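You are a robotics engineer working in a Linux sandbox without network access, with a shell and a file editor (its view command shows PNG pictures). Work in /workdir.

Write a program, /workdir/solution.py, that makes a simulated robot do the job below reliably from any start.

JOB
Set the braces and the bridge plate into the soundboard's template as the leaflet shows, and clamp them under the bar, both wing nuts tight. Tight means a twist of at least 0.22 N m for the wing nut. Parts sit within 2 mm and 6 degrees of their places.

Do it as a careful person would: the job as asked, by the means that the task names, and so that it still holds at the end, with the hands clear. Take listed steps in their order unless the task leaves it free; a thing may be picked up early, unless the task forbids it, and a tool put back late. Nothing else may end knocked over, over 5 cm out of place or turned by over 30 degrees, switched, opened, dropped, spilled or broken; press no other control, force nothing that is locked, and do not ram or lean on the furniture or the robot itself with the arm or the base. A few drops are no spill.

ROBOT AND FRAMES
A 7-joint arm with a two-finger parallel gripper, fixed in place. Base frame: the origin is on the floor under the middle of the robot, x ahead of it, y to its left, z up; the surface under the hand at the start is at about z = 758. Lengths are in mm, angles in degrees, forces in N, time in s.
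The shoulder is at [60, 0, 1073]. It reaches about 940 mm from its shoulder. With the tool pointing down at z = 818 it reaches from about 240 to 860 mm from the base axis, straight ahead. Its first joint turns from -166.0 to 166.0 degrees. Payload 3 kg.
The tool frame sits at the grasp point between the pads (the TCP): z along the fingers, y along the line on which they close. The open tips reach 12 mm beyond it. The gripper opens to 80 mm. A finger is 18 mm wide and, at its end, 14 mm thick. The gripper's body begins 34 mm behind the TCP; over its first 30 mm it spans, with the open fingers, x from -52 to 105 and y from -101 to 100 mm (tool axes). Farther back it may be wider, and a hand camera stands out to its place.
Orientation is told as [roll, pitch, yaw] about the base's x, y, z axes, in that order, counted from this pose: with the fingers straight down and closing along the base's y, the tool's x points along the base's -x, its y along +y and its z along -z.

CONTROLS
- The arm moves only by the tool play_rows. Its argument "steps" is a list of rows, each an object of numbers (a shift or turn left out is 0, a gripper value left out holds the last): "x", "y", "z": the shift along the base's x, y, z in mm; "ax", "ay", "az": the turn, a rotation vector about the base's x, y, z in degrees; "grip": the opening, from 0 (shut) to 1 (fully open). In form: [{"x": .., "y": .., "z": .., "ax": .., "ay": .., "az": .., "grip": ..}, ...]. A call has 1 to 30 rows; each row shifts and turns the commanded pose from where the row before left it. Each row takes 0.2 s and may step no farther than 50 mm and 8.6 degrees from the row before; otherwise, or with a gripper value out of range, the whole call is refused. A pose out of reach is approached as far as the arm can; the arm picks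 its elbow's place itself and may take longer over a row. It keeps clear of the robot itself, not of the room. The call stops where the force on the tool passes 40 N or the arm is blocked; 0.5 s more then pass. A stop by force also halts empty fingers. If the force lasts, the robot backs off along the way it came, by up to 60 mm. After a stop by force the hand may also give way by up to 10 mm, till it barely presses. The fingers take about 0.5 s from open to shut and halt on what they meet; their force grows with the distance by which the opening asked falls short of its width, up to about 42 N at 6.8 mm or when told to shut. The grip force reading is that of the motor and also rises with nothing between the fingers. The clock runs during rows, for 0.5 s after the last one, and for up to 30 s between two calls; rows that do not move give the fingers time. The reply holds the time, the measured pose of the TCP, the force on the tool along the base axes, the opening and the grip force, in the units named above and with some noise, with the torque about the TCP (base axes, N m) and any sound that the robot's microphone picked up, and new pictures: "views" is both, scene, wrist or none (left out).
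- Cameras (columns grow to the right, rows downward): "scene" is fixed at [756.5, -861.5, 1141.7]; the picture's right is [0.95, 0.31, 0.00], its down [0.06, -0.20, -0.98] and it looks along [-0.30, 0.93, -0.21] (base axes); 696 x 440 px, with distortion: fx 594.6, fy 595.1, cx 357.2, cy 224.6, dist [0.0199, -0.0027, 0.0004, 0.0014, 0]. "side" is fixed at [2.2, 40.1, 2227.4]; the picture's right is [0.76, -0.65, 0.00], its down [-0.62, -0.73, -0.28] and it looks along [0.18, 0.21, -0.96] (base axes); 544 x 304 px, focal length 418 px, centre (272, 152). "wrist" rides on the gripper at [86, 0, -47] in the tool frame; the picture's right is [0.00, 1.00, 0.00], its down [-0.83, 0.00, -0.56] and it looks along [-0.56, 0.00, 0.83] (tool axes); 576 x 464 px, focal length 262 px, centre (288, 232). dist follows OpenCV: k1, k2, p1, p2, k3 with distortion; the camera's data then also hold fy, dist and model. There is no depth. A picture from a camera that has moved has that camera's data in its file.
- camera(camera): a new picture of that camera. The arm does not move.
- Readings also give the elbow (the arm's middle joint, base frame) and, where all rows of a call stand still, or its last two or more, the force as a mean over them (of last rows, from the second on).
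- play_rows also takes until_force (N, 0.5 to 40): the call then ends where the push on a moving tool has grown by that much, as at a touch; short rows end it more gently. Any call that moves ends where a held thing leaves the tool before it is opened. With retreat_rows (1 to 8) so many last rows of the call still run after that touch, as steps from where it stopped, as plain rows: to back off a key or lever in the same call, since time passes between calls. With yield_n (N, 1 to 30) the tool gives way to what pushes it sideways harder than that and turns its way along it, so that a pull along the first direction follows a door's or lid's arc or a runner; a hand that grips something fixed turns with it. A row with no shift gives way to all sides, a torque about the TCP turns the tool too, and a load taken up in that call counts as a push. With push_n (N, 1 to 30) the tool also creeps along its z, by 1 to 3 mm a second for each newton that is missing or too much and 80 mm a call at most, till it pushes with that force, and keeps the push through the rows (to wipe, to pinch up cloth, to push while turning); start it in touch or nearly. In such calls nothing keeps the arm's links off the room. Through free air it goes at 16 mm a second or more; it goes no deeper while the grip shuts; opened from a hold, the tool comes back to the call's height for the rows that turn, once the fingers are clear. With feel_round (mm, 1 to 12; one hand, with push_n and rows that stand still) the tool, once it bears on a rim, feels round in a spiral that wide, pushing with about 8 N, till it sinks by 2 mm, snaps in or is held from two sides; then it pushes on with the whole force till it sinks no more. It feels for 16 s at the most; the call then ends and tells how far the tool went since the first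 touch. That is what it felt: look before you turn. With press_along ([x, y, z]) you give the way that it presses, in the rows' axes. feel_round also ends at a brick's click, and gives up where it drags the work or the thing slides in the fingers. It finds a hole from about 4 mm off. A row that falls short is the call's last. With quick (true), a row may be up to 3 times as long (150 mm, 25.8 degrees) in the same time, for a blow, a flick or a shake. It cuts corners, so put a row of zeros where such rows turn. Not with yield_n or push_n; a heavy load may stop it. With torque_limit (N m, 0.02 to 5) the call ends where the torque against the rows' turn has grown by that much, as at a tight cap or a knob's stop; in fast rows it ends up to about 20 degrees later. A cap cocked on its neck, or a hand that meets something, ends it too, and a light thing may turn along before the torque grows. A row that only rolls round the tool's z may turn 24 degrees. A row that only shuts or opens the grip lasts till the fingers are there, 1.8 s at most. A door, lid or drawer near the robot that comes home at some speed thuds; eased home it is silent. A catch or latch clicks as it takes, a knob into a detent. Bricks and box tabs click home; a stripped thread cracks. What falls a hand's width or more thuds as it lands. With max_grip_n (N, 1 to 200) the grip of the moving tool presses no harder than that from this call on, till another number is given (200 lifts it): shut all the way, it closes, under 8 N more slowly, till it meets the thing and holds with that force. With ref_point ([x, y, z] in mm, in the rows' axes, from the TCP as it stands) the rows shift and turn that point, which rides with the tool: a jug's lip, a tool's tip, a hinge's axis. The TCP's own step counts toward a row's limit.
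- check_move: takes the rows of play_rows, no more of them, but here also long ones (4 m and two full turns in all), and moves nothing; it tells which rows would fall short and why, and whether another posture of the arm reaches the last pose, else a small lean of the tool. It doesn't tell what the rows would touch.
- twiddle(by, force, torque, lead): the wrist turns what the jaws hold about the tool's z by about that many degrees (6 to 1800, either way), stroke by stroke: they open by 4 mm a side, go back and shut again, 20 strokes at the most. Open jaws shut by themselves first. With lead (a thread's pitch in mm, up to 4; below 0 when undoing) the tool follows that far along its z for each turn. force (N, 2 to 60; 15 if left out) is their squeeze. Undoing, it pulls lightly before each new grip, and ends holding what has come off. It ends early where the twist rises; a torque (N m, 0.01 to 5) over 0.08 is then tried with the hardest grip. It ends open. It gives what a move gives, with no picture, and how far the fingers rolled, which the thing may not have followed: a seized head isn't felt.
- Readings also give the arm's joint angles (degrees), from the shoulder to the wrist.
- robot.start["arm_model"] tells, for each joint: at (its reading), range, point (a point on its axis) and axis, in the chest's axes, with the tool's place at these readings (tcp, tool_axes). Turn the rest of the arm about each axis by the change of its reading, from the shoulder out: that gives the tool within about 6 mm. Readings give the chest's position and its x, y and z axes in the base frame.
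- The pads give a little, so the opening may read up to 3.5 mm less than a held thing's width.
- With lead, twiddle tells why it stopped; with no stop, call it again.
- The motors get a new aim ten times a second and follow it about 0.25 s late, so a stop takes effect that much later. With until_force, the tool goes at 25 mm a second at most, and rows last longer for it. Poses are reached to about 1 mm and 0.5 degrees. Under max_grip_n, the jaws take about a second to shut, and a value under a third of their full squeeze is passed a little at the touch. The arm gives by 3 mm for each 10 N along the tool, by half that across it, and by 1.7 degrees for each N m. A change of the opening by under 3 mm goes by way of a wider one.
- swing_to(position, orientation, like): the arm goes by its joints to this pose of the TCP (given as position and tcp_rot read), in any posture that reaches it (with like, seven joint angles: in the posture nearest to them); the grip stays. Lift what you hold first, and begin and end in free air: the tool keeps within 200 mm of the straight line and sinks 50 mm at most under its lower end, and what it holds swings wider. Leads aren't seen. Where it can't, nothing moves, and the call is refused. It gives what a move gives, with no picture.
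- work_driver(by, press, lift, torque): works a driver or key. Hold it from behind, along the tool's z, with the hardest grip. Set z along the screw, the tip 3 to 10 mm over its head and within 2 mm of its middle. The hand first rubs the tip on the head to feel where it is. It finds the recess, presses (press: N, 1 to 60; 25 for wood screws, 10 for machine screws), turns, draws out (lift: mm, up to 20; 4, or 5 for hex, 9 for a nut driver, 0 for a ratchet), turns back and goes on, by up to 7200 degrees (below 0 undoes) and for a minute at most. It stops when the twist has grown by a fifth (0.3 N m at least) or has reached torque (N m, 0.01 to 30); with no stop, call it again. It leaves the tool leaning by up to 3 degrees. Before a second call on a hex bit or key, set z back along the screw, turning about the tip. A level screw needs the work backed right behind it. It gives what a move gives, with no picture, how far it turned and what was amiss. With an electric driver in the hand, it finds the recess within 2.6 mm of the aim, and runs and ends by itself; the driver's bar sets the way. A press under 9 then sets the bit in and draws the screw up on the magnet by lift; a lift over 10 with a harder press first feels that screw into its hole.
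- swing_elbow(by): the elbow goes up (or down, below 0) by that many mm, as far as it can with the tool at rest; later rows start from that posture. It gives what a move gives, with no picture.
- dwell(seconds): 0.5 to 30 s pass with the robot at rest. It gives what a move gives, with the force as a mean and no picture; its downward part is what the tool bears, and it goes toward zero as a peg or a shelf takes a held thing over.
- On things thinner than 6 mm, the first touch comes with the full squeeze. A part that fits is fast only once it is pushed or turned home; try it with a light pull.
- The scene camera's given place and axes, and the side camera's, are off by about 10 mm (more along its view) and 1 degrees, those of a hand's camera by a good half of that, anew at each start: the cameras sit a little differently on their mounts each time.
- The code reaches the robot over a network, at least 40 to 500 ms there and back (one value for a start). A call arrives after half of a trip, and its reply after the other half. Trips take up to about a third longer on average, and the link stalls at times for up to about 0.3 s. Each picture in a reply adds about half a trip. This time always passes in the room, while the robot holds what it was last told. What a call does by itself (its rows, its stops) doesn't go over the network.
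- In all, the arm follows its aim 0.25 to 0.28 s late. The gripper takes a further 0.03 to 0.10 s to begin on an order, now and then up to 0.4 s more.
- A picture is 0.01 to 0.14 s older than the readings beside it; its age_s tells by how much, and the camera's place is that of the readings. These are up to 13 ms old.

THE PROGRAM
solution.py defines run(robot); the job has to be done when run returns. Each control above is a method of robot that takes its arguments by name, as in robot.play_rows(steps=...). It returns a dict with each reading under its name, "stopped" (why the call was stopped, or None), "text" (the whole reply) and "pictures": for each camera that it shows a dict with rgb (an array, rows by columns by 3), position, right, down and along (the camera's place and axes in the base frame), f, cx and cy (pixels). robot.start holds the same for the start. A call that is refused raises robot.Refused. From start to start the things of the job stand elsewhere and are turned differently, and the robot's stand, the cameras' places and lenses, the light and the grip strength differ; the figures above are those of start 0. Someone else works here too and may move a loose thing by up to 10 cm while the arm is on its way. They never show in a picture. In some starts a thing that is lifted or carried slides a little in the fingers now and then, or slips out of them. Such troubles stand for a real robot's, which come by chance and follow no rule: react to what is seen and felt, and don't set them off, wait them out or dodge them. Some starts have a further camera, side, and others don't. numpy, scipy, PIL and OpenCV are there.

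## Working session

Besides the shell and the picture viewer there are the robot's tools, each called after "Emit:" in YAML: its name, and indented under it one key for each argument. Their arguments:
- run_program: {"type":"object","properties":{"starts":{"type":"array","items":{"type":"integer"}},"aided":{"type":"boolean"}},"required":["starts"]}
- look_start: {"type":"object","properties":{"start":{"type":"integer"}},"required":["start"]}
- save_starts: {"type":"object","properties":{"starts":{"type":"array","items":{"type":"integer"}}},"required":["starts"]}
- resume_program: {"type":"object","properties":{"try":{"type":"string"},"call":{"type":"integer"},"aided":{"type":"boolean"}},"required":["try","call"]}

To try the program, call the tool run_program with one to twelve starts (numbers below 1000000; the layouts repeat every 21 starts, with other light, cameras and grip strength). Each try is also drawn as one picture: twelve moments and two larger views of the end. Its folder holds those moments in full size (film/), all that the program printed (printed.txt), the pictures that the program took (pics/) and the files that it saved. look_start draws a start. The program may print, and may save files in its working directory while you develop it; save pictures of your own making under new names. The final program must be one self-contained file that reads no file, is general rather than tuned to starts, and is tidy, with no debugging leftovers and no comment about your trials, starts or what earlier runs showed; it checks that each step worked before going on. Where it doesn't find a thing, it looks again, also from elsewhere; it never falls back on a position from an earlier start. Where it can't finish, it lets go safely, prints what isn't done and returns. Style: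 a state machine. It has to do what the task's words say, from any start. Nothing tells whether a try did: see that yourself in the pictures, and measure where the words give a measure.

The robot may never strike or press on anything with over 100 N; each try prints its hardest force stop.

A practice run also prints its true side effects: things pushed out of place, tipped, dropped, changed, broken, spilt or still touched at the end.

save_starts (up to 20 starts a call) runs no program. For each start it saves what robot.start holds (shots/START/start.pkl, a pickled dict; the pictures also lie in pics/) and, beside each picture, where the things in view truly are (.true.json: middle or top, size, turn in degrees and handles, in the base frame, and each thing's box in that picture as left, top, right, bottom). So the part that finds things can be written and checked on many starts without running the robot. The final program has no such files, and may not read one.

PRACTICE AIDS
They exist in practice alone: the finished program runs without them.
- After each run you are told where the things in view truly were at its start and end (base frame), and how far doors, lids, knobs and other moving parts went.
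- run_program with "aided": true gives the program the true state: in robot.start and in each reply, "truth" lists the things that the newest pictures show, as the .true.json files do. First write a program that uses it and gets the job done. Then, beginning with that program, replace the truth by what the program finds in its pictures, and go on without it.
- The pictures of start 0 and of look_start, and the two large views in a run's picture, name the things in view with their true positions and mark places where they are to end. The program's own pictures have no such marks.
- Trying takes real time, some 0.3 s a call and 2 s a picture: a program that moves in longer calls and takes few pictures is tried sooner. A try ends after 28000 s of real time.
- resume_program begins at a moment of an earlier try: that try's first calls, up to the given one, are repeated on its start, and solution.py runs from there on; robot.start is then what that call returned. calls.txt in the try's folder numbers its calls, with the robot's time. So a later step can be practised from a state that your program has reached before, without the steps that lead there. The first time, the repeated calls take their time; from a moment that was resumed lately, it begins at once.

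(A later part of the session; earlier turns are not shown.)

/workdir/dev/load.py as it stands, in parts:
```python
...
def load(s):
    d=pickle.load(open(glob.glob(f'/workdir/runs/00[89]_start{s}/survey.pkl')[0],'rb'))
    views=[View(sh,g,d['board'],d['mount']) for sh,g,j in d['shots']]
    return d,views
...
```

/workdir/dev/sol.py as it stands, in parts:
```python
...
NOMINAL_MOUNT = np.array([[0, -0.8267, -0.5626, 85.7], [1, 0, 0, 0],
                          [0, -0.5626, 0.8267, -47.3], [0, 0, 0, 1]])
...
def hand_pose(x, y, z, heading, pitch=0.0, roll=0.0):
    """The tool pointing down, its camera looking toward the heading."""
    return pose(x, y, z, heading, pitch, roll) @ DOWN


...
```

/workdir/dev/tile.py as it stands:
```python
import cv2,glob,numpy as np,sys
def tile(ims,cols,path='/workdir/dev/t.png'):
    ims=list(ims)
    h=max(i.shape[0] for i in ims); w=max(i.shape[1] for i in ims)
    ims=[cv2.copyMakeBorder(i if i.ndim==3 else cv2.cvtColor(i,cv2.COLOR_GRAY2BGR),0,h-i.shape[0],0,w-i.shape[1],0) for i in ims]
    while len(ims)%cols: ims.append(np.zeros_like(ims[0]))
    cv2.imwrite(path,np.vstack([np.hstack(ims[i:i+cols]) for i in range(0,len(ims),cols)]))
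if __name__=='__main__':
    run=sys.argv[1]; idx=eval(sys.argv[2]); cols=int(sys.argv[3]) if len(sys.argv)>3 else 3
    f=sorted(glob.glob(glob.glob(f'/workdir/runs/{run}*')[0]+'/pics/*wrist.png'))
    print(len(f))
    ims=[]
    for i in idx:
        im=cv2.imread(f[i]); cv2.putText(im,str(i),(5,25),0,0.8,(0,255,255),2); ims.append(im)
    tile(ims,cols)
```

```bash
cd /workdir && cat dev/src/30_fit.py dev/src/35_trace.py; cat dev/load.py dev/lg.sh; ls dev dev/tails 2>/dev/null
```

```text
# ---------------------------------------------------------------------------- fitting parts

def outline(thing, eye):
    """Points on a thing's silhouette and on the rim of its upper faces, in its own frame.

    Each comes with its tangent, an inward vector and whether it lies on that rim.
    """
    eye = apply(inv(thing.pose), eye)
    samples = []
    for solid in thing.kind.solids:
        facing = np.array([(eye - face[0]) @ n > 0 for face, n in zip(solid.faces, solid.normals)])
        upper = facing & (solid.normals @ thing.pose[2, :3] > 0.7)
        for first, second, left, right in solid.edges:
            rim = upper[left] != upper[right]
            if rim or facing[left] != facing[right]:
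                a, b = solid.corners[[first, second]]
                count = int(max(np.sqrt(norm(b - a)), norm(b - a) / 12))
                face = left if (upper if rim else facing)[left] else right
                inward = solid.faces[face].mean(0) - (a + b) / 2
                samples += [(a + (b - a) * (k + 1) / (count + 1), (b - a) / norm(b - a), inward, rim)
                            for k in range(count)]
    return [np.array(column) for column in zip(*samples)]


def four_sides(kind, points, tangents):
    """Masks that sort the points of an outline into the two ends and the two flanks."""
    end = np.abs(points[:, 0]) > (6 if kind is NUT else kind.length / 2 - 1)
    if kind is PLATE:
        end |= np.abs(tangents[:, 1]) > 0.5
    return [end & (points[:, 0] > 0), end & (points[:, 0] < 0),
            ~end & (points[:, 1] > 0), ~end & (points[:, 1] <= 0)]


Match = namedtuple('Match', 'points tangents rim normals pixels strength')


def match_outline(thing, view, reach):
    """Looks for a thing's outline in a view."""
    points, tangents, inward, rim = outline(thing, view.eye)
    turn = thing.pose[:3, :3].T
    places = apply(thing.pose, points)
    pixels, normals = image_normals(view, places, tangents @ turn, inward @ turn)
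    in_slot = np.all(np.abs(places - (0, 0, SLOT_FLOOR)) < (170, 120, 2.5), axis=1)
    seen = sample(view.open_area, pixels) & ~in_slot
    if len(thing.kind.solids) > 1:
        seen &= rim | ~sample(view.silhouette(thing.corners), pixels - 2 * normals)
    return Match(points[seen], tangents[seen], rim[seen], normals[seen],
                 *find_edges(view, pixels[seen], normals[seen], reach))


def fit(thing, views, slack, reaches=(3, 2, 1.5)):
    """Moves a thing onto its edges in some views, and tells how well they bear it out (0 to 1).

    The slack is the likely error of its shift and turn, along its own axes.
    """
    def misfit(x):
        place = thing.pose @ motion(x * slack)
        return np.concatenate([
            np.sum((view.project(apply(place, match.points)) - match.pixels) * match.normals, axis=1)
            for view, match in zip(views, matches)])

    x = np.zeros(6)
    for reach in reaches:
        moved = Thing(thing.kind, thing.pose @ motion(x * slack))
        matches = [match_outline(moved, view, reach) for view in views]
        points, tangents, rim, _, _, strength = map(np.concatenate, zip(*matches))
        weight = (strength > 4) * np.where(rim, 1, 0.5)
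        if np.count_nonzero(weight) < 6:
            return thing, 0.0
        x = least_squares(lambda x: np.r_[misfit(x) * weight, 0.3 * x], x,
                          loss='cauchy', f_scale=0.5, max_nfev=12).x
    borne = (weight > 0) & (np.abs(misfit(x)) < 0.9)
    shares = [max((borne[group].sum() + 0.5) / (group.sum() + 1)
                  for group in (side, side & rim, side & ~rim) if group.sum() >= side.sum() / 3)
              for side in four_sides(thing.kind, points, tangents)]
    return Thing(thing.kind, thing.pose @ motion(x * slack)), float(np.prod(shares) ** 0.5)


def near_views(views, point):
    """The views that show a point best."""
    on_board = point[2] >= BOARD_TOP
    showing = [view for view in views
               if view.shows(point[None], view.open_area & (on_board | ~view.fixture))[0]]
    return sorted(showing, key=lambda view: norm((view.eye - point) * (1.5, 1.5, 1)))[:3]


def views_of(thing, views):
    """The views that show a thing's two ends best."""
    ends = apply(thing.pose, [(side * 0.4 * thing.kind.length, 0, 0) for side in (-1, 1)])
    return list(dict.fromkeys(view for end in ends for view in near_views(views, end)))


def tint_at(views, points):
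    """The median tint of some points."""
    values = [sample(view.tint, view.project(points))[view.shows(points)] for view in views]
    values = np.concatenate([np.zeros((0, 2)), *values])
    return np.median(values, axis=0) if len(values) else np.full(2, np.nan)


def core(thing):
    """Points well inside a thing, solid by solid."""
    return [np.concatenate([corners.mean(0) + share * (corners - corners.mean(0))
                            for share in (0.3, 0.6)]) for corners in thing.corners]


def filling(thing, views):
    """The share of a thing's emptiest solid that is seen to cover the bench."""
    shares = []
    for points in core(thing):
        seen = sum(view.shows(points).sum() for view in views)
        covered = sum(view.shows(points, view.open_area & ~view.bare).sum() for view in views)
        shares.append(covered / max(seen, 1))
    return min(shares)


def has_colour(thing, views):
    red, blue = tint_at(views, core(thing)[0])
    ranges = {'spruce': (0.05, 0.42, -0.32, 0.2), 'brown': (0.22, 0.62, -0.3, 0.05),
              'red': (0.42, 1.5, -0.3, 0.2)}[thing.kind.colour]
    return ranges[0] < red < ranges[1] and ranges[2] < blue < ranges[3]


def has_mark(thing, views):
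    """Whether a cross brace shows its mark at the right end."""
    red, blue = tint_at(views, core(thing)[1])
    return red > 0.5 if thing.kind.mark == 'red' else blue > 0.25


# ---------------------------------------------------------------------------- the bench

MAP_ORIGIN, MAP_SHAPE = np.array([-720.0, -340.0]), (760, 1440)
ON_FLAT = (4, 4, 0, 0, 0, 4)


def on_map(view, image, z):
    """Lays an image onto the map, whose cells are 1 mm wide, at a height."""
    homography = view.lens @ (inv(view.camera) @ pose(*MAP_ORIGIN, z))[:3, [0, 1, 3]]
    blend = cv2.INTER_NEAREST if image.dtype == np.uint8 else cv2.INTER_LINEAR
    return cv2.warpPerspective(image, homography, MAP_SHAPE[::-1], flags=cv2.WARP_INVERSE_MAP | blend)


def carve(views, z):
    """Maps of where the views show room, and where matter, at a height."""
    free, filled = np.zeros((2, *MAP_SHAPE), bool)
    for view in views:
        labels = np.where(view.bare, 1, 2 * ~view.fixture) * view.open_area
        cells = on_map(view, labels.astype(np.uint8), z)
        free |= cells == 1
        filled |= cells == 2
    return free, filled & ~free


def footprint(point_sets, grow=0):
    """The map of the convex hulls of some sets of points."""
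    mask = np.zeros(MAP_SHAPE, np.uint8)
    for points in point_sets:
        hull = cv2.convexHull(np.round((points[:, :2] - MAP_ORIGIN) * 8).astype(np.int32))
        cv2.fillConvexPoly(mask, hull, 1, shift=3)
    return grown(mask, grow)


def find_leaflet(free):
    """The leaflet stands behind the board, where a straight edge of its width hides the bench."""
    border = np.array([(x, 0) for x in np.linspace(-200, 200, 21)] +
                      [(x, y) for x in (-210, 210) for y in (8, 16, 24, 32)], float)
    inward = np.where(border[:, 1:] == 0, (0, 1), -np.sign(border) * (1, 0))
    room = cv2.GaussianBlur(free.astype(np.float32), (0, 0), 2)
    places = lattice((-200, 200), (140, 330), (0, 0), 2)[:, None, :2] - MAP_ORIGIN
    best = []
    for yaw in range(-25, 26):
        turn = pose(yaw=yaw)[:2, :2].T
        inner, outer = (sample(room, places + (border + side * inward) @ turn) for side in (3, -3))
        score = np.mean(outer - inner, axis=1)
        best.append((score.max(), yaw, *(places[score.argmax(), 0] + MAP_ORIGIN)))
    score, yaw, x, y = max(best)
    if score < 0.3:
        raise Trouble('the leaflet is not seen')
    return pose(x, y, 0, yaw)


def blob_directions(blob):
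    """The directions of a blob's long straight borders."""
    contour = max(cv2.findContours(blob, cv2.RETR_EXTERNAL, cv2.CHAIN_APPROX_NONE)[0], key=len)
    box = cv2.boxPoints(cv2.minAreaRect(contour))
    corners = cv2.approxPolyDP(contour, 2.5, True)[:, 0]
    sides = sorted(np.roll(corners, -1, 0) - corners, key=norm, reverse=True)
    directions = [bearing(max(box[1] - box[0], box[2] - box[1], key=norm))]
    for side in sides:
        if norm(side) > 25 and all(abs(wrap(2 * (bearing(side) - d))) > 8 for d in directions):
            directions.append(bearing(side))
    return directions[:4]


def guesses(kind, blob, free, origin):
    """Poses in which a kind of part would fill a blob of the map."""
    merit = blob.astype(np.float32) - 2 * free
    centre = np.array(blob.shape[::-1]) / 2
    length, width = (REST.length, PLATE.width) if kind is PLATE else (kind.length, kind.width)
    places = []
    for yaw in blob_directions(blob):
        turn = cv2.getRotationMatrix2D(tuple(centre), yaw, 1)
        level = cv2.warpAffine(merit, turn, blob.shape[::-1])
        means = cv2.blur(cv2.GaussianBlur(level, (0, 0), 2.5), (length | 1, width | 1),
                         borderType=cv2.BORDER_CONSTANT)
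        _, best, _, peak = cv2.minMaxLoc(means)
        if best > 0.0:
            x, y = origin + cv2.invertAffineTransform(turn) @ (*peak, 1)
            flips = (0, 180) if kind.mark or kind is PLATE else (0,)
            heights = (REST.height, 0) if kind is PLATE else (0,)
            places += [pose(x, y, z, yaw + flip) for flip in flips for z in heights]
    return places


def find_nuts(views, region, floor):
    """A wing nut's flanks mirror the bench, so it is found by the grey ring round its hole."""
    ring = np.zeros((13, 13), np.uint8)
    ring[tuple(np.round(circle(6, 6) + 6).astype(int).T)] = 1
    total, weight = np.zeros((2, *MAP_SHAPE), np.float32)
    rows, columns = np.ogrid[:MAP_SHAPE[0], :MAP_SHAPE[1]]
    for view in views:
        x, y = view.eye[:2] - MAP_ORIGIN
        steep = (view.eye[2] ** 2 / (view.eye[2] ** 2 + (columns - x) ** 2 + (rows - y) ** 2)) ** 2
        light = cv2.blur(on_map(view, view.log_rgb[..., 0], floor + HUB_HEIGHT), (2, 2))
        seen = on_map(view, grown(view.open_area, -8).astype(np.uint8), floor + HUB_HEIGHT) * steep
        total += seen * np.clip(cv2.erode(light, ring) - light, 0, 0.6)
        weight += seen
    merit = cv2.GaussianBlur(total / (weight + 0.2), (0, 0), 1) * grown(region, -7)
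    peaks = np.argwhere((merit > 0.06) & (merit == cv2.dilate(merit, np.ones((15, 15)))))
    found = []
    for row, column in sorted(peaks, key=lambda peak: -merit[tuple(peak)])[:25]:
        centre = pose(*(MAP_ORIGIN + (column, row)), floor + HUB_HEIGHT)
        near = near_views(views, centre[:3, 3])
        hub, round_about = (tint_at(near, apply(centre, at_height(circle(radius, 12), z)))
                            for radius, z in ((6, 0), (17, -HUB_HEIGHT)))
        if 0.04 < hub[0] < 0.25 and 0.02 < hub[1] < 0.3 and np.abs(round_about).max() < 0.06:
            nuts = [Thing(NUT, centre @ pose(z=-HUB_HEIGHT, yaw=yaw)) for yaw in range(0, 180, 6)]
            shown = np.array([wing_contrast(nut, near) for nut in nuts])
            nut = fit(nuts[shown.argmax()], near, (2, 2, 0, 0, 0, 4), (2, 1.5))[0]
            found.append((nut, min(1.0, 4 * np.sqrt(merit[row, column] * (shown.max() - np.median(shown))))))
    return found


def wing_contrast(nut, views):
    """How much the upper edges of both wings stand out from what lies beside them."""
    edge = np.array([(11, 0, 15), (13, 0, 18), (15, 0, 20), (16.5, 0, 20), (18, 0, 19.5)])
    contrasts = []
    for side in (-1, 1):
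        points = [apply(nut.pose, edge * (side, 1, 1) + (0, y, 0)) for y in (0, -4, 4)]
        values = [[sample(view.log_rgb[..., 0], view.project(line)) for line in points] for view in views]
        on, left, right = np.moveaxis(values, 1, 0)
        contrasts.append(np.mean(np.clip(np.abs(on - (left + right) / 2), 0, 0.5)))
    return np.sqrt(np.prod(contrasts))


def find_things(views, wanted, region):
    """Finds parts of the wanted kinds (a list, with repeats) within a region of the map."""
    free, filled = carve(views, 3)
    filled = cv2.morphologyEx((filled & region).astype(np.uint8), cv2.MORPH_OPEN, np.ones((2, 2)))
    count, labels, stats, _ = cv2.connectedComponentsWithStats(grown(filled, 1).astype(np.uint8))
    found = find_nuts(views, region, 0) if NUT in wanted else []
    for i in range(1, count):
        left, top, width, height, area = stats[i]
        size = int(np.hypot(width, height)) + 24
        corner = np.array([left + (width - size) // 2, top + (height - size) // 2])
        shift = np.c_[np.eye(2), -corner]
        blob, room = (cv2.warpAffine(mask.astype(np.uint8), shift, (size, size))
                      for mask in (labels == i, free))
        for kind in dict.fromkeys(wanted):
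            if kind is NUT or area < 0.15 * kind.length * kind.width or size < 0.8 * kind.length:
                continue
            things = [Thing(kind, place) for place in guesses(kind, blob, room, MAP_ORIGIN + corner)]
            for thing in things:
                near = views_of(thing, views)
                if near and filling(thing, near) > 0.5 and (not kind.mark or has_mark(thing, near)):
                    seen, support = fit(thing, near, ON_FLAT)
                    found.append((seen, support * (1 if has_colour(seen, near) else 0.5)))
    ranked = []
    for thing, support in found:
        cells = footprint(thing.corners, 3)
        blob_area = stats[np.setdiff1d(labels[cells], 0), 4].sum()
        ranked.append((support * np.clip(1.5 * cells.sum() / (blob_area + 1), 0.5, 1), thing))
    things, taken = [], np.zeros(MAP_SHAPE, bool)
    for score, thing in sorted(ranked, key=lambda pair: -pair[0]):
        cells = footprint(thing.corners)
        needed = wanted.count(thing.kind) > sum(other.kind is thing.kind for other in things)
        if score > 0.3 and needed and taken[cells].mean() < 0.2:
            things.append(thing)
            taken |= cells
    return things


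# ---------------------------------------------------------------------------- a strayed part

EDGE_BINS = 12
ANYHOW = (2, 2, 2, 3, 2, 3)
# Poses tried, their spreads in mm, the blur in pixels, and how many are kept.
SEARCH_ROUNDS = [(30000, (2, 5, 10, 20), 3, 100), (6000, (1, 2, 5), 2, 20), (3000, (0.5, 1), 1.5, 6)]


def edge_distances(view):
    """Distances to the nearest edge, as one picture for each direction, one below the other."""
    smooth = cv2.GaussianBlur(view.lab * np.float32((1, 2, 2)), (0, 0), 0.8)
    across, down = (cv2.Sobel(smooth, cv2.CV_32F, *order) for order in ((1, 0), (0, 1)))
    channel = (across ** 2 + down ** 2).argmax(2)[..., None]
    across, down = (np.take_along_axis(slope, channel, 2)[..., 0] for slope in (across, down))
    edges = cv2.Canny(across.astype(np.int16), down.astype(np.int16), 10, 20, L2gradient=True) > 0
    direction = np.degrees(np.arctan2(across, -down))
    askew = [np.abs(wrap(2 * direction - 360 * k / EDGE_BINS)) > 36 for k in range(EDGE_BINS)]
    return np.concatenate([cv2.distanceTransform(np.uint8(~edges | mask), cv2.DIST_L2, 5) for mask in askew])


def settle(kind, places, terrain):
    """The poses in which a part would rest on the terrain at some places (x, y, yaw)."""
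    along = np.linspace(3 - kind.length / 2, kind.length / 2 - 3, max(kind.length // 6, 9))
    axes = np.c_[np.cos(np.radians(places[:, 2])), np.sin(np.radians(places[:, 2]))]
    ground = sample(terrain, places[:, None, :2] + along[:, None] * axes[:, None] - MAP_ORIGIN)
    slopes = np.linspace(-1, 1, 21) * np.abs(np.linspace(-1, 1, 21)) * min(0.6, 40 / kind.length)
    heights = np.array([(ground - slope * along).max(1) + abs(slope) for slope in slopes])
    pitch = -np.degrees(np.arctan(slopes[heights.argmin(0)]))
    poses = np.tile(np.eye(4), (len(places), 1, 1))
    poses[:, :3, :3] = Rotation.from_euler('yz', np.c_[pitch, places[:, 2]], degrees=True).as_matrix()
    poses[:, :3, 3] = np.c_[places[:, :2], heights.min(0)]
    return poses


def is_sunk(thing, terrain):
    """Whether a thing would be deeper in the terrain than a slot allows."""
    points = thing.underside
    return np.median(sample(terrain, points[:, :2] - MAP_ORIGIN) - points[:, 2]) > 5.5


def edge_merit(kind, poses, views, distances, blur):
    """How near the rim of a part's top comes to edges in the views, for many poses."""
    points, tangents, _, _ = outline(Thing(kind, np.eye(4)), (0, 0, 1e4))
    sides = [np.flatnonzero(side) for side in four_sides(kind, points, tangents)]
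    shares = []
    for side in (side[::len(side) // 6 + 1] for side in sides):
        rim, ahead = (np.swapaxes(poses[:, :3, :3] @ local.T + poses[:, :3, 3:], 1, 2)
                      for local in (points[side], points[side] + tangents[side]))
        near, seen = 0.1, 1
        for view, distance in zip(views, distances):
            pixels = view.project(rim)
            shown = sample(view.open_area, pixels)
            right, down = np.moveaxis(view.project(ahead) - pixels, -1, 0)
            pixels[..., 1] += np.round(np.arctan2(down, right) / np.pi * EDGE_BINS) % EDGE_BINS * len(view.rgb)
            near += np.sum(shown / (1 + (sample(distance, pixels) / blur) ** 2), axis=1)
            seen += shown.sum(1)
        shares.append(near / seen)
    return np.sqrt(shares[0] * shares[1]) * shares[2] * shares[3]


def trace(kind, trail, views, terrain):
    """Searches round a trail of poses for a part at rest. Returns it and its support."""
    chance = np.random.default_rng(0)
    ground = cv2.dilate(terrain, np.ones((7, 7)))
    distances = [edge_distances(view) for view in views]
    step = np.array([1, 1, 115 / kind.length])
    found = []
    for posture in postures(kind):
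        places = np.array([(*place[:2, 3], bearing(place[:3, 0]) + flip) for place in trail
                           for flip in ((0, 180) if posture.toppled_from else (0,))])
        for count, spreads, blur, keep in SEARCH_ROUNDS:
            scatter = chance.normal(size=(count, 3)) * chance.choice(spreads, (count, 1))
            places = chance.choice(places, count) + scatter * step
            poses = settle(posture, places, ground)
            order = np.argsort(-edge_merit(posture, poses, views, distances, blur))
            distinct = np.unique(np.round(places[order] / (6 * step)), axis=0, return_index=True)[1]
            best = order[np.sort(distinct)[:keep]]
            places, poses = places[best], poses[best]
        found += [fit(Thing(posture, place), views, ANYHOW, (5, 3, 2, 1.5)) for place in poses]
    found = [(thing, support * (thing.pose[2, 2] > 0.7 and not is_sunk(thing, terrain)))
             for thing, support in found]
    thing, support = max(found, key=lambda pair: pair[1])
    if thing.kind.mark:
        ways = [thing, Thing(kind, thing.pose @ pose(yaw=180))]
        thing = max(ways, key=lambda way: mark_strength(way, views))
    return thing, support


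def mark_strength(thing, views):
    """How strongly a cross brace shows the colour of its mark at the mark's place."""
    pixels = [sample(view.log_rgb, view.project(core(thing)[1])) for view in views]
    red, green, blue = np.concatenate(pixels).mean(0)
    return red - green if thing.kind.mark == 'red' else blue - red


import sys,glob,pickle,json,numpy as np,cv2
sys.path.insert(0,'/workdir/dev')
from tile import tile
import sol
from sol import *
def load(s):
    d=pickle.load(open(glob.glob(f'/workdir/runs/00[89]_start{s}/survey.pkl')[0],'rb'))
    views=[View(sh,g,d['board'],d['mount']) for sh,g,j in d['shots']]
    return d,views
def truth(s,board):
    out={}
    for f in glob.glob(f'/workdir/shots/{s}/pics/*.true.json'):
        for t in json.load(open(f))['things']:
            out[(t['name'],tuple(t['centre']))]=t
    res=[]
    for t in out.values():
        p=inv(board)@pose(*t['centre'],t['yaw'])
        res.append((t['name'],p[:3,3],bearing(p[:3,0]),t['size']))
    return res
def bgr(v): return v.rgb[...,::-1].copy()
KN={k.name:k for k in (RED,BLUE,SHOULDER,LONG_BAR,SHORT_BAR,GRAFT,FINGER,PLATE,CLAMP,NUT)}
KN.update({k.name+'~'*i:p for k in list(KN.values()) for i,p in enumerate(postures(k))})
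def crop(v,thing,Z=5,reach=1.5,area=None,size=500,extra=()):
    px=np.clip(v.project(np.concatenate(thing.corners)),0,[576,464]); c=(px.min(0)+px.max(0))/2
    Z=min(Z,size/(np.ptp(px,axis=0).max()+16))
    M=np.array([[Z,0,size/2-Z*c[0]],[0,Z,size/2-Z*c[1]]])
    im=cv2.warpAffine(bgr(v),M,(size,size),flags=cv2.INTER_CUBIC)
    pts,_,_,n,f,st=match_outline(thing,v,reach)
    P=lambda p:tuple(np.round((M@[*p,1])*16).astype(int).tolist())
    for p,q,s_,nn in zip(v.project(apply(thing.pose,pts)),f,st,n):
        ok=s_>4 and abs((p-q)@nn)<0.9
        cv2.circle(im,P(p),24,(255,255,0) if ok else (255,0,255),-1,cv2.LINE_AA,4)
        if s_>4: cv2.line(im,P(p),P(q),(0,0,255),1,cv2.LINE_AA,4)
    return im
def tthing(s,d,name,i=0):
    n,p,y,size=[t for t in truth(s,d['board']) if t[0]==name][i]
    k=KN[n]; return Thing(k,pose(*p[:2],14 if k is PLATE else 0,y+(90 if k is PLATE else 0)))
def bench(s):
    B=Bench.__new__(Bench); B.fixed,B.clutter,B.surface,B.region,th,sh=pickle.load(open(f'/tmp/bench{s}.pkl','rb'))
    B.loose=[Thing(KN[n],p) for n,p in th]; B.seated=[]; B.rests=[Thing(REST,raised(x.pose,-14)) for x in B.loose if x.kind is PLATE]; B.clutter&=~footprint([c for t in B.rests for c in t.corners],16)
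    return B,sh
class Run:
    def __init__(self,name):
        self.dir=sorted(glob.glob(f'/workdir/runs/{name}*'),key=len)[0]; self.d=pickle.load(open(self.dir+'/log.pkl','rb')); self.fits=[f for f in self.d['fits'] if f[0]!='bench']; self.benches=[f for f in self.d['fits'] if f[0]=='bench']
    def view(self,i):
        shot,gap,state=self.d['shots'][i]; shot=dict(shot); shot['rgb']=cv2.imdecode(shot['rgb'],1)
        v=View(shot,gap,self.d['board'],self.d['mount']); v.index=i; return v
    def fit_at(self,pic): return [f for f in self.fits if pic in f[5]][-1]
def wire(v,things,col=(0,255,255)):
    im=bgr(v)
    for t in things:
        for so,c in zip(t.kind.solids,t.corners):
            px=v.project(c)
            for a,b,_,_ in so.edges: cv2.line(im,tuple((np.clip(px[a],-9e3,9e3)*8).astype(int).tolist()),tuple((np.clip(px[b],-9e3,9e3)*8).astype(int).tolist()),col,1,cv2.LINE_AA,3)
    return im
#!/bin/bash
# compact log: lg.sh RUNPREFIX
grep -v -E "^(choose|carry|check_seated)|correct|take/lower|loose|torque_limit': 0.2}  " $(ls -d /workdir/runs/$1* | head -1)/log.txt | sed -e "s/{'until_force': \([0-9]\)}//; s/[a-z_]*\/line_up\/regard_held\/fit_held/line/; s/take\/regard_held\/fit_held/lift/; s/ T \[.*gap/ gap/; s/np.float64//; s/array//g; s/it sank and bears again, or is held from two sides/SANK/; s/{'push_n': 8, 'feel_round': [0-9]}/feel/; s/slide False cpu [0-9]*//; s/  */ /g" | cut -c1-170
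dev:
a.py
b.py
ba8.pkl
base.py
build.py
c.py
d.py
e.py
ed.py
f.py
fitgeo.py
g.py
geo.py
h.py
health.py
i.py
init.pkl
j.py
k.py
l.py
lay.py
lg.sh
load.py
m.py
m_scene_0.png
m_scene_1.png
m_scene_2.png
m_side_0.png
m_side_1.png
m_side_2.png
m_wrist_0.png
m_wrist_1.png
m_wrist_2.png
mont.py
pair.py
show.py
show2.py
show3.py
show4.py
sol.py
src
src_ctx3
src_ctx6
src_ctx7
t.png
t2.png
tail_lib.py
tail_log.py
tail_p.py
tail_s.py
tail_stop.py
tail_survey.py
tail_x1.py
tail_x10.py
tail_x11.py
tail_x2.py
tail_x3.py
tail_x4.py
tail_x5.py
tail_x6.py
tail_x6b.py
tail_x7.py
tail_x8.py
tail_x9.py
tile.py
```

```bash
cd /workdir && cat > dev/n.py <<'EOF'
import sys,pickle,glob
sys.path.insert(0,'/workdir/dev')
from load import *
np.set_printoptions(precision=2,suppress=True,linewidth=200)
rows=[]
for f in sorted(glob.glob('/workdir/shots/*/start.pkl'),key=lambda f:int(f.split('/')[-2])):
    st=pickle.load(open(f,'rb')); sh=st['pictures']['wrist']
    rep=np.eye(4); rep[:3,:3]=Rotation.from_matrix(np.c_[sh['right'],sh['down'],sh['along']]).as_matrix(); rep[:3,3]=sh['position']
    tool=hand_pose(*st['position'],*st['tcp_rot'][::-1])
    m=inv(tool)@rep
    d=inv(NOMINAL_MOUNT)@m
    s=np.r_[d[:3,3],Rotation.from_matrix(d[:3,:3]).as_rotvec(degrees=True)]
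    rows.append((int(f.split('/')[-2]),*s,sh['f'],sh['cx'],sh['cy'],sh['rgb'].shape[0],sh['rgb'].shape[1],float(np.any(sh.get('dist',0)))))
rows=np.array(rows)
print(rows.mean(0)); print(rows.std(0))
o=np.argsort(-np.abs(rows[:,3]))
print(rows[o[:8]])
print(np.unique(rows[:,10:],axis=0))
print(np.percentile(rows[:,7],[0,5,50,95,100]))
st=pickle.load(open('/workdir/shots/33/start.pkl','rb')); print(st['text']); print({k:v for k,v in st['pictures']['wrist'].items() if k!='rgb'})
EOF
python3 dev/n.py; cat dev/tail_log.py; cat dev/build.py
```

```text
[124.53   0.1   -0.14   0.19   0.02   0.01  -0.   261.7  288.   232.   464.   576.     0.  ]
[59.39  0.6   0.48  1.27  0.05  0.06  0.05  0.    0.    0.    0.    0.    0.  ]
[[ 33.    -0.4    0.26  10.1   -0.02   0.02  -0.02 261.7  288.   232.   464.   576.     0.  ]
 [148.     0.57  -0.06   8.79   0.08   0.03  -0.02 261.7  288.   232.   464.   576.     0.  ]
 [106.    -0.7    0.05   3.3    0.09  -0.04   0.04 261.7  288.   232.   464.   576.     0.  ]
 [146.     0.     0.74   0.87   0.07  -0.02  -0.03 261.7  288.   232.   464.   576.     0.  ]
 [  5.     0.1    0.77   0.65  -0.03   0.05   0.02 261.7  288.   232.   464.   576.     0.  ]
 [147.     0.2   -0.77  -0.65   0.04  -0.01  -0.02 261.7  288.   232.   464.   576.     0.  ]
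 [164.     0.2   -0.77  -0.65   0.09  -0.    -0.07 261.7  288.   232.   464.   576.     0.  ]
 [166.    -0.4   -1.05  -0.59   0.1    0.06   0.   261.7  288.   232.   464.   576.     0.  ]]
[[464. 576.   0.]]
[261.7 261.7 261.7 261.7 261.7]
clock: 0.0
position: [418.5, 86.6, 1066.6]
tcp_rot: [0.0, 0.0, 0.0]
contact_force: [0.6, -0.4, 0.8]
torque: [0.04, -0.02, -0.01]
finger_gap: 80.0
grip_force: 0.0
joint angles: [12.9, -31.7, 0.7, 150.3, 0.4, 61.3, 13.2]
elbow: [-35.2, -21.5, 1385.0]
chest position: [-0.1, -0.0, 1073.1]
chest axes: [[1.0, 0.0, 0.0], [0.0, 1.0, 0.0], [0.0, 0.0, 1.0]]
{'position': array([ 338.7,   86.2, 1105.7]), 'right': array([-0.,  1.,  0.]), 'down': array([0.83, 0.  , 0.56]), 'along': array([ 0.56,  0.  , -0.83]), 'f': 261.7, 'cx': 288.0, 'cy': 232.0, 'age_s': 0.023}

import pickle,time,sys,inspect
np.set_printoptions(precision=2,suppress=True,linewidth=250)
_LOG=open('log.txt','w'); _FITS=[]; _SHOTS=[]; _J={}
def _log(*a): print(*a,file=_LOG,flush=True)
def _who():
    return '/'.join(f.function for f in inspect.stack(0)[2:7][::-1] if f.function not in('run','_play','_fit','follow','<module>','_state','<listcomp>'))
_fit0=fit
def _fit(thing,views,slack,*a,**k):
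    out=_fit0(thing,views,slack,*a,**k); who=_who()
    if 'find_' not in who and 'trace' not in who:
        _log('   fit',who,thing.kind.name[:12],step_between(np.eye(4),inv(thing.pose)@out[0].pose),round(out[1],2),'pics',[v.index for v in views])
        _FITS.append((who,thing.kind.name+'~'*postures(thing.kind.toppled_from or thing.kind).index(thing.kind),thing.pose.copy(),out[0].pose.copy(),out[1],[v.index for v in views]))
    return out
fit=_fit
_trace0=trace
def trace(kind,trail,views,terrain):
    th,s=_trace0(kind,trail,views,terrain); j=_J['job']
    _log('   trace',kind.name[:12],'from',trail[0][:3,3],'to',trail[-1][:3,3],round(bearing(trail[-1][:3,0])),'->',th.pose[:3,3],Rotation.from_matrix(th.pose[:3,:3]).as_euler('xyz',degrees=True),('','LYING','ON BACK')[postures(kind).index(th.kind)],round(s,2),'pics',[v.index for v in views])
    _FITS.append(('trace',kind.name+'~'*postures(kind).index(th.kind),trail[-1],th.pose.copy(),s,[v.index for v in views],trail,[(x.kind.name,x.pose.copy()) for x in j.bench.loose+j.bench.seated]))
    return th,s
_view0=Arm.view_of
def _view(self,reply):
    v=_view0(self,reply); v.index=len(_SHOTS)
    shot=dict(reply['pictures']['wrist']); shot['rgb']=cv2.imencode('.png',np.ascontiguousarray(shot['rgb']))[1]
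    _SHOTS.append((shot,self.gap,_J.get('state'))); return v
Arm.view_of=_view
_play0=Arm.play
def _play(self,path,gaps=None,**o):
    try: st=_play0(self,path,gaps,**o)
    except Exception as e:
        _log('   EXC',_who(),e,'at',self.tool[:3,3],'gap',self.gap,'t',self.reading['clock'],self.reading['stopped']); raise
    if st or (set(o)-{'views'}):
        j=_J['job']; ref=j.grasp.seat@j.hold if j.hold is not None and j.grasp and _J['state'] in('seat','start_nut','press_home') else path[-1]
        _log('   play',_who(),{k:v for k,v in o.items()},(st or '').split(';')[0].replace('the force on the tool changed by as much as was asked','TOUCH')[8:90],step_between(ref,self.tool),'F',self.force,'T',self.reading['torque'],'gap',self.gap)
    if 'sound' in self.reading['text']: _log('   SOUND',[l for l in self.reading['text'].split('\n') if 'sound' in l])
    return st
Arm.play=_play
def _wrap_state(name):
    f=getattr(Job,name)
    def _state(self):
        _J['state']=name; _J['job']=self; t=time.process_time()
        _log(name,self.steps[0][0].name if self.steps else '','t',self.arm.reading['clock'],'pic',len(_SHOTS))
        try: nxt=f(self)
        except Exception as e: _log('  TROUBLE',e); raise
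        finally:
            pickle.dump(dict(shots=_SHOTS,fits=_FITS,board=self.arm.board,mount=self.arm.mount,shoulder=self.arm.shoulder),open('log.pkl','wb'))
        if name=='survey':
            _log('   loose',[(x.kind.name[:6],*np.round(x.pose[:3,3]).astype(int).tolist(),round(bearing(x.pose[:3,0]))) for x in self.bench.loose],'cpu',round(time.process_time()-t))
            _FITS.append(('bench',[(x.kind.name,x.pose.copy()) for x in self.bench.loose],[(x.kind.name,x.pose.copy()) for x in self.bench.seated],[k.name for k,_ in self.steps],len(_SHOTS)))
        if name=='choose' and nxt in(self.take,self.slide_clear):
            g=self.grasp; _log('   part',self.part.pose[:3,3],round(bearing(self.part.pose[:3,0])),'grasp',g and (g.hold[:3,3],round(heading_and_lean(g.hold)[0]),heading_and_lean(g.hold)[1][:2],g.gap,round(g.cost,1)),'slide',nxt==self.slide_clear and (self.slide[0].play,self.slide[0].skew,heading_and_lean(self.slide[0].hold)[1][:2],self.slide[1][:2,3]),'cpu',round(time.process_time()-t))
        return nxt
    _state.__name__=name; setattr(Job,name,_state)
for _n in ('find_board calibrate survey choose slide_clear take carry seat check_seated start_nut run_nut_down recover finish inspect stand_up search press_home').split():
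    if hasattr(Job,_n): _wrap_state(_n)
_JLOG=open('joints.txt','w')
_play1=Arm.play
def _play(self,path,gaps=None,**o):
    try: return _play1(self,path,gaps,**o)
    finally: print(self.reading['clock'],_J.get('state'),self.reading['joint angles'],self.reading['elbow'],self.reading['position'],self.reading['tcp_rot'][2],*[v for k,v in self.reading.items() if 'out of reach' in k],file=_JLOG,flush=True)
Arm.play=_play
import glob,sys
src=''.join(open(f).read() for f in sorted(glob.glob('/workdir/dev/src/*.py')))
open('/workdir/dev/sol.py','w').write(src)
for t in sys.argv[1:]: src+='\n'+open(f'/workdir/dev/tail_{t}.py').read()
open('/workdir/solution.py','w').write(src)
```

```bash
cd /workdir && cat runs/040_start38/printed.txt | head -50; dev/lg.sh 040_start38 | wc -l; python3 dev/health.py 040_start38 | grep -v "to \[.* 170 " | head -80
```

```text
carry: the part has left the hand
carry: the part has left the hand
carry: the part has left the hand
carry: the part has left the hand
start_nut: the wing nut is not between the fingers
take: the wing nut is not between the fingers
slide_clear: the wing nut is not where it was
choose: the hand has no room at the wing nut
choose: the hand has no room at the wing nut
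take: the wing nut is not where it was
choose: the hand has no room at the wing nut
run_nut_down: the wing nut has come off its stud
choose: the hand has no room at the wing nut
The wing nut is not found.
choose: the hand has no room at the wing nut
choose: the hand has no room at the wing nut
choose: the hand has no room at the wing nut
The wing nut is not found.
Not done: wing nut, wing nut
306
040_start38 {'slide_clear': 1, 'search': 15, 'survey': 12, 'recover': 16} short 0 |j3| 34.5 j7 -136.1 68.9 j6 7.2
   seated: min support (0.64, 'finger') max off (1.3, 'clamp') hover (0.01, 'wing') feels [['blue-marked', 2], ['short', 2]]
    TROUBLE the part has left the hand
    trace bridge plate from [51.11 37.18 90.5 ] to [-48.71 1.34 90.81] -90 -> [-2.74 19.99 24.13] [ 0.17 0.28 -77.5 ] 0.95 pics [14, 15, 16]
    TROUBLE the part has left the hand
    trace finger brace from [180.57 101. 42.5 ] to [ 71.78 104.42 42.3 ] 35 -> [158.84 95.53 17.07] [ -0.84 0.51 -33.17] 0.81 pics [33, 34, 35]
    TROUBLE the part has left the hand
    trace wing nut from [ 265. -185. 22.] to [ 158.74 -165.52 33.7 ] 128 -> [ 278.26 -160.7 1.23] [ 3.32 -2.62 68.41] 0.15 pics [62, 63, 64]
    TROUBLE the part has left the hand
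    trace wing nut from [-271.6 -113.05 22. ] to [-266.16 -5.5 22.2 ] 168 -> [-269.5 -112.67 -2.77] [-16.19 -8.69 -42.77] 0.1 pics [77, 78, 79]
    trace wing nut from [-271.6 -113.05 22. ] to [-266.16 -5.5 22.2 ] 168 -> [-267.25 -111.82 1.03] [ -0.03 2.7 132.69] 0.21 pics [86, 87, 84]
    trace wing nut from [583.63 -29.96 1.23] to [583.63 -29.96 1.23] -172 -> [585.78 -30.65 1.1 ] [-3.52 -3.1 67.61] 0.34 pics [91, 92, 93]
    TROUBLE the wing nut is not between the fingers
    trace wing nut from [-265. -0. 47.] to [-204.12 -0.39 78.2 ] -93 -> [-330.3 -23.94 1.4 ] [ -19.21 18.34 -153.94] 0.07 pics [95, 96, 97]
    trace wing nut from [-265. -0. 47.] to [-204.12 -0.39 78.2 ] -93 -> [-223.3 16.26 18.86] [ 7.63 4.03 -87.07] 0.17 pics [104, 105, 102]
    trace wing nut from [584.89 -80.59 0.86] to [584.89 -80.59 0.86] 74 -> [585.18 -29.79 0.73] [ 3.17 -1.91 15.24] 0.42 pics [109, 110, 111]
    TROUBLE the wing nut is not between the fingers
    trace wing nut from [-330.64 -32.38 0. ] to [-330.64 -32.38 0. ] 18 -> [-350.25 -35.93 1.12] [ -6.45 1.04 -166.47] 0.12 pics [113, 114, 115]
    trace wing nut from [-330.64 -32.38 0. ] to [-330.64 -32.38 0. ] 18 -> [-346.71 -40.05 9.34] [ 1.46 28.16 14.79] 0.2 pics [122, 123, 121]
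    trace wing nut from [584.41 -29.65 0.01] to [584.41 -29.65 0.01] 88 -> [585.11 -29.71 0.97] [ -0.66 -5.12 103.68] 0.34 pics [127, 128, 129]
    TROUBLE the wing nut is not where it was
    TROUBLE the hand has no room at the wing nut
    trace wing nut from [-355.47 -31.51 0. ] to [-355.47 -31.51 0. ] -6 -> [-351.68 -37.43 1.45] [ -6.27 -1.86 -56.83] 0.1 pics [142, 143, 144]
    TROUBLE the hand has no room at the wing nut
    TROUBLE the wing nut is not where it was
    trace wing nut from [ 9. 193. 0.] to [ 9. 193. 0.] 102 -> [-13.55 241.69 76.81] [ 2.26 -22.35 163.73] 0.3 pics [157, 158, 159]
    TROUBLE the hand has no room at the wing nut
    TROUBLE the wing nut has come off its stud
    trace wing nut from [-202. 0. 61.5] to [-202. 0. 61.5] -121 -> [-182.87 68.5 16.05] [-11.63 10.56 79.17] 0.32 pics [179, 178, 176]
    trace wing nut from [584.21 -29.45 0.2 ] to [584.21 -29.45 0.2 ] 66 -> [585.47 -29.78 0.91] [ -3.26 -4.3 109.5 ] 0.3 pics [183, 184, 185]
    TROUBLE the hand has no room at the wing nut
    trace wing nut from [584.21 -29.45 0.2 ] to [584.21 -29.45 0.2 ] 66 -> [585.67 -29.56 0.65] [ -3.15 -5.44 110.51] 0.31 pics [186, 187, 188]
    TROUBLE the hand has no room at the wing nut
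    TROUBLE the hand has no room at the wing nut
    trace wing nut from [584.21 -29.45 0.2 ] to [584.21 -29.45 0.2 ] 66 -> [585.33 -29.91 0.95] [ -2.91 -4.38 109.47] 0.35 pics [211, 212, 213]
    TROUBLE the hand has no room at the wing nut
    trace wing nut from [584.21 -29.45 0.2 ] to [584.21 -29.45 0.2 ] 66 -> [584.81 -29.52 0.04] [ 0.29 -4.97 91.35] 0.43 pics [216, 215, 214]
    trace wing nut from [584.83 -79.34 0.07] to [584.83 -79.34 0.07] 49 -> [585.27 -29.61 0.49] [ 2.06 -3.72 48.15] 0.37 pics [225, 226, 227]
```

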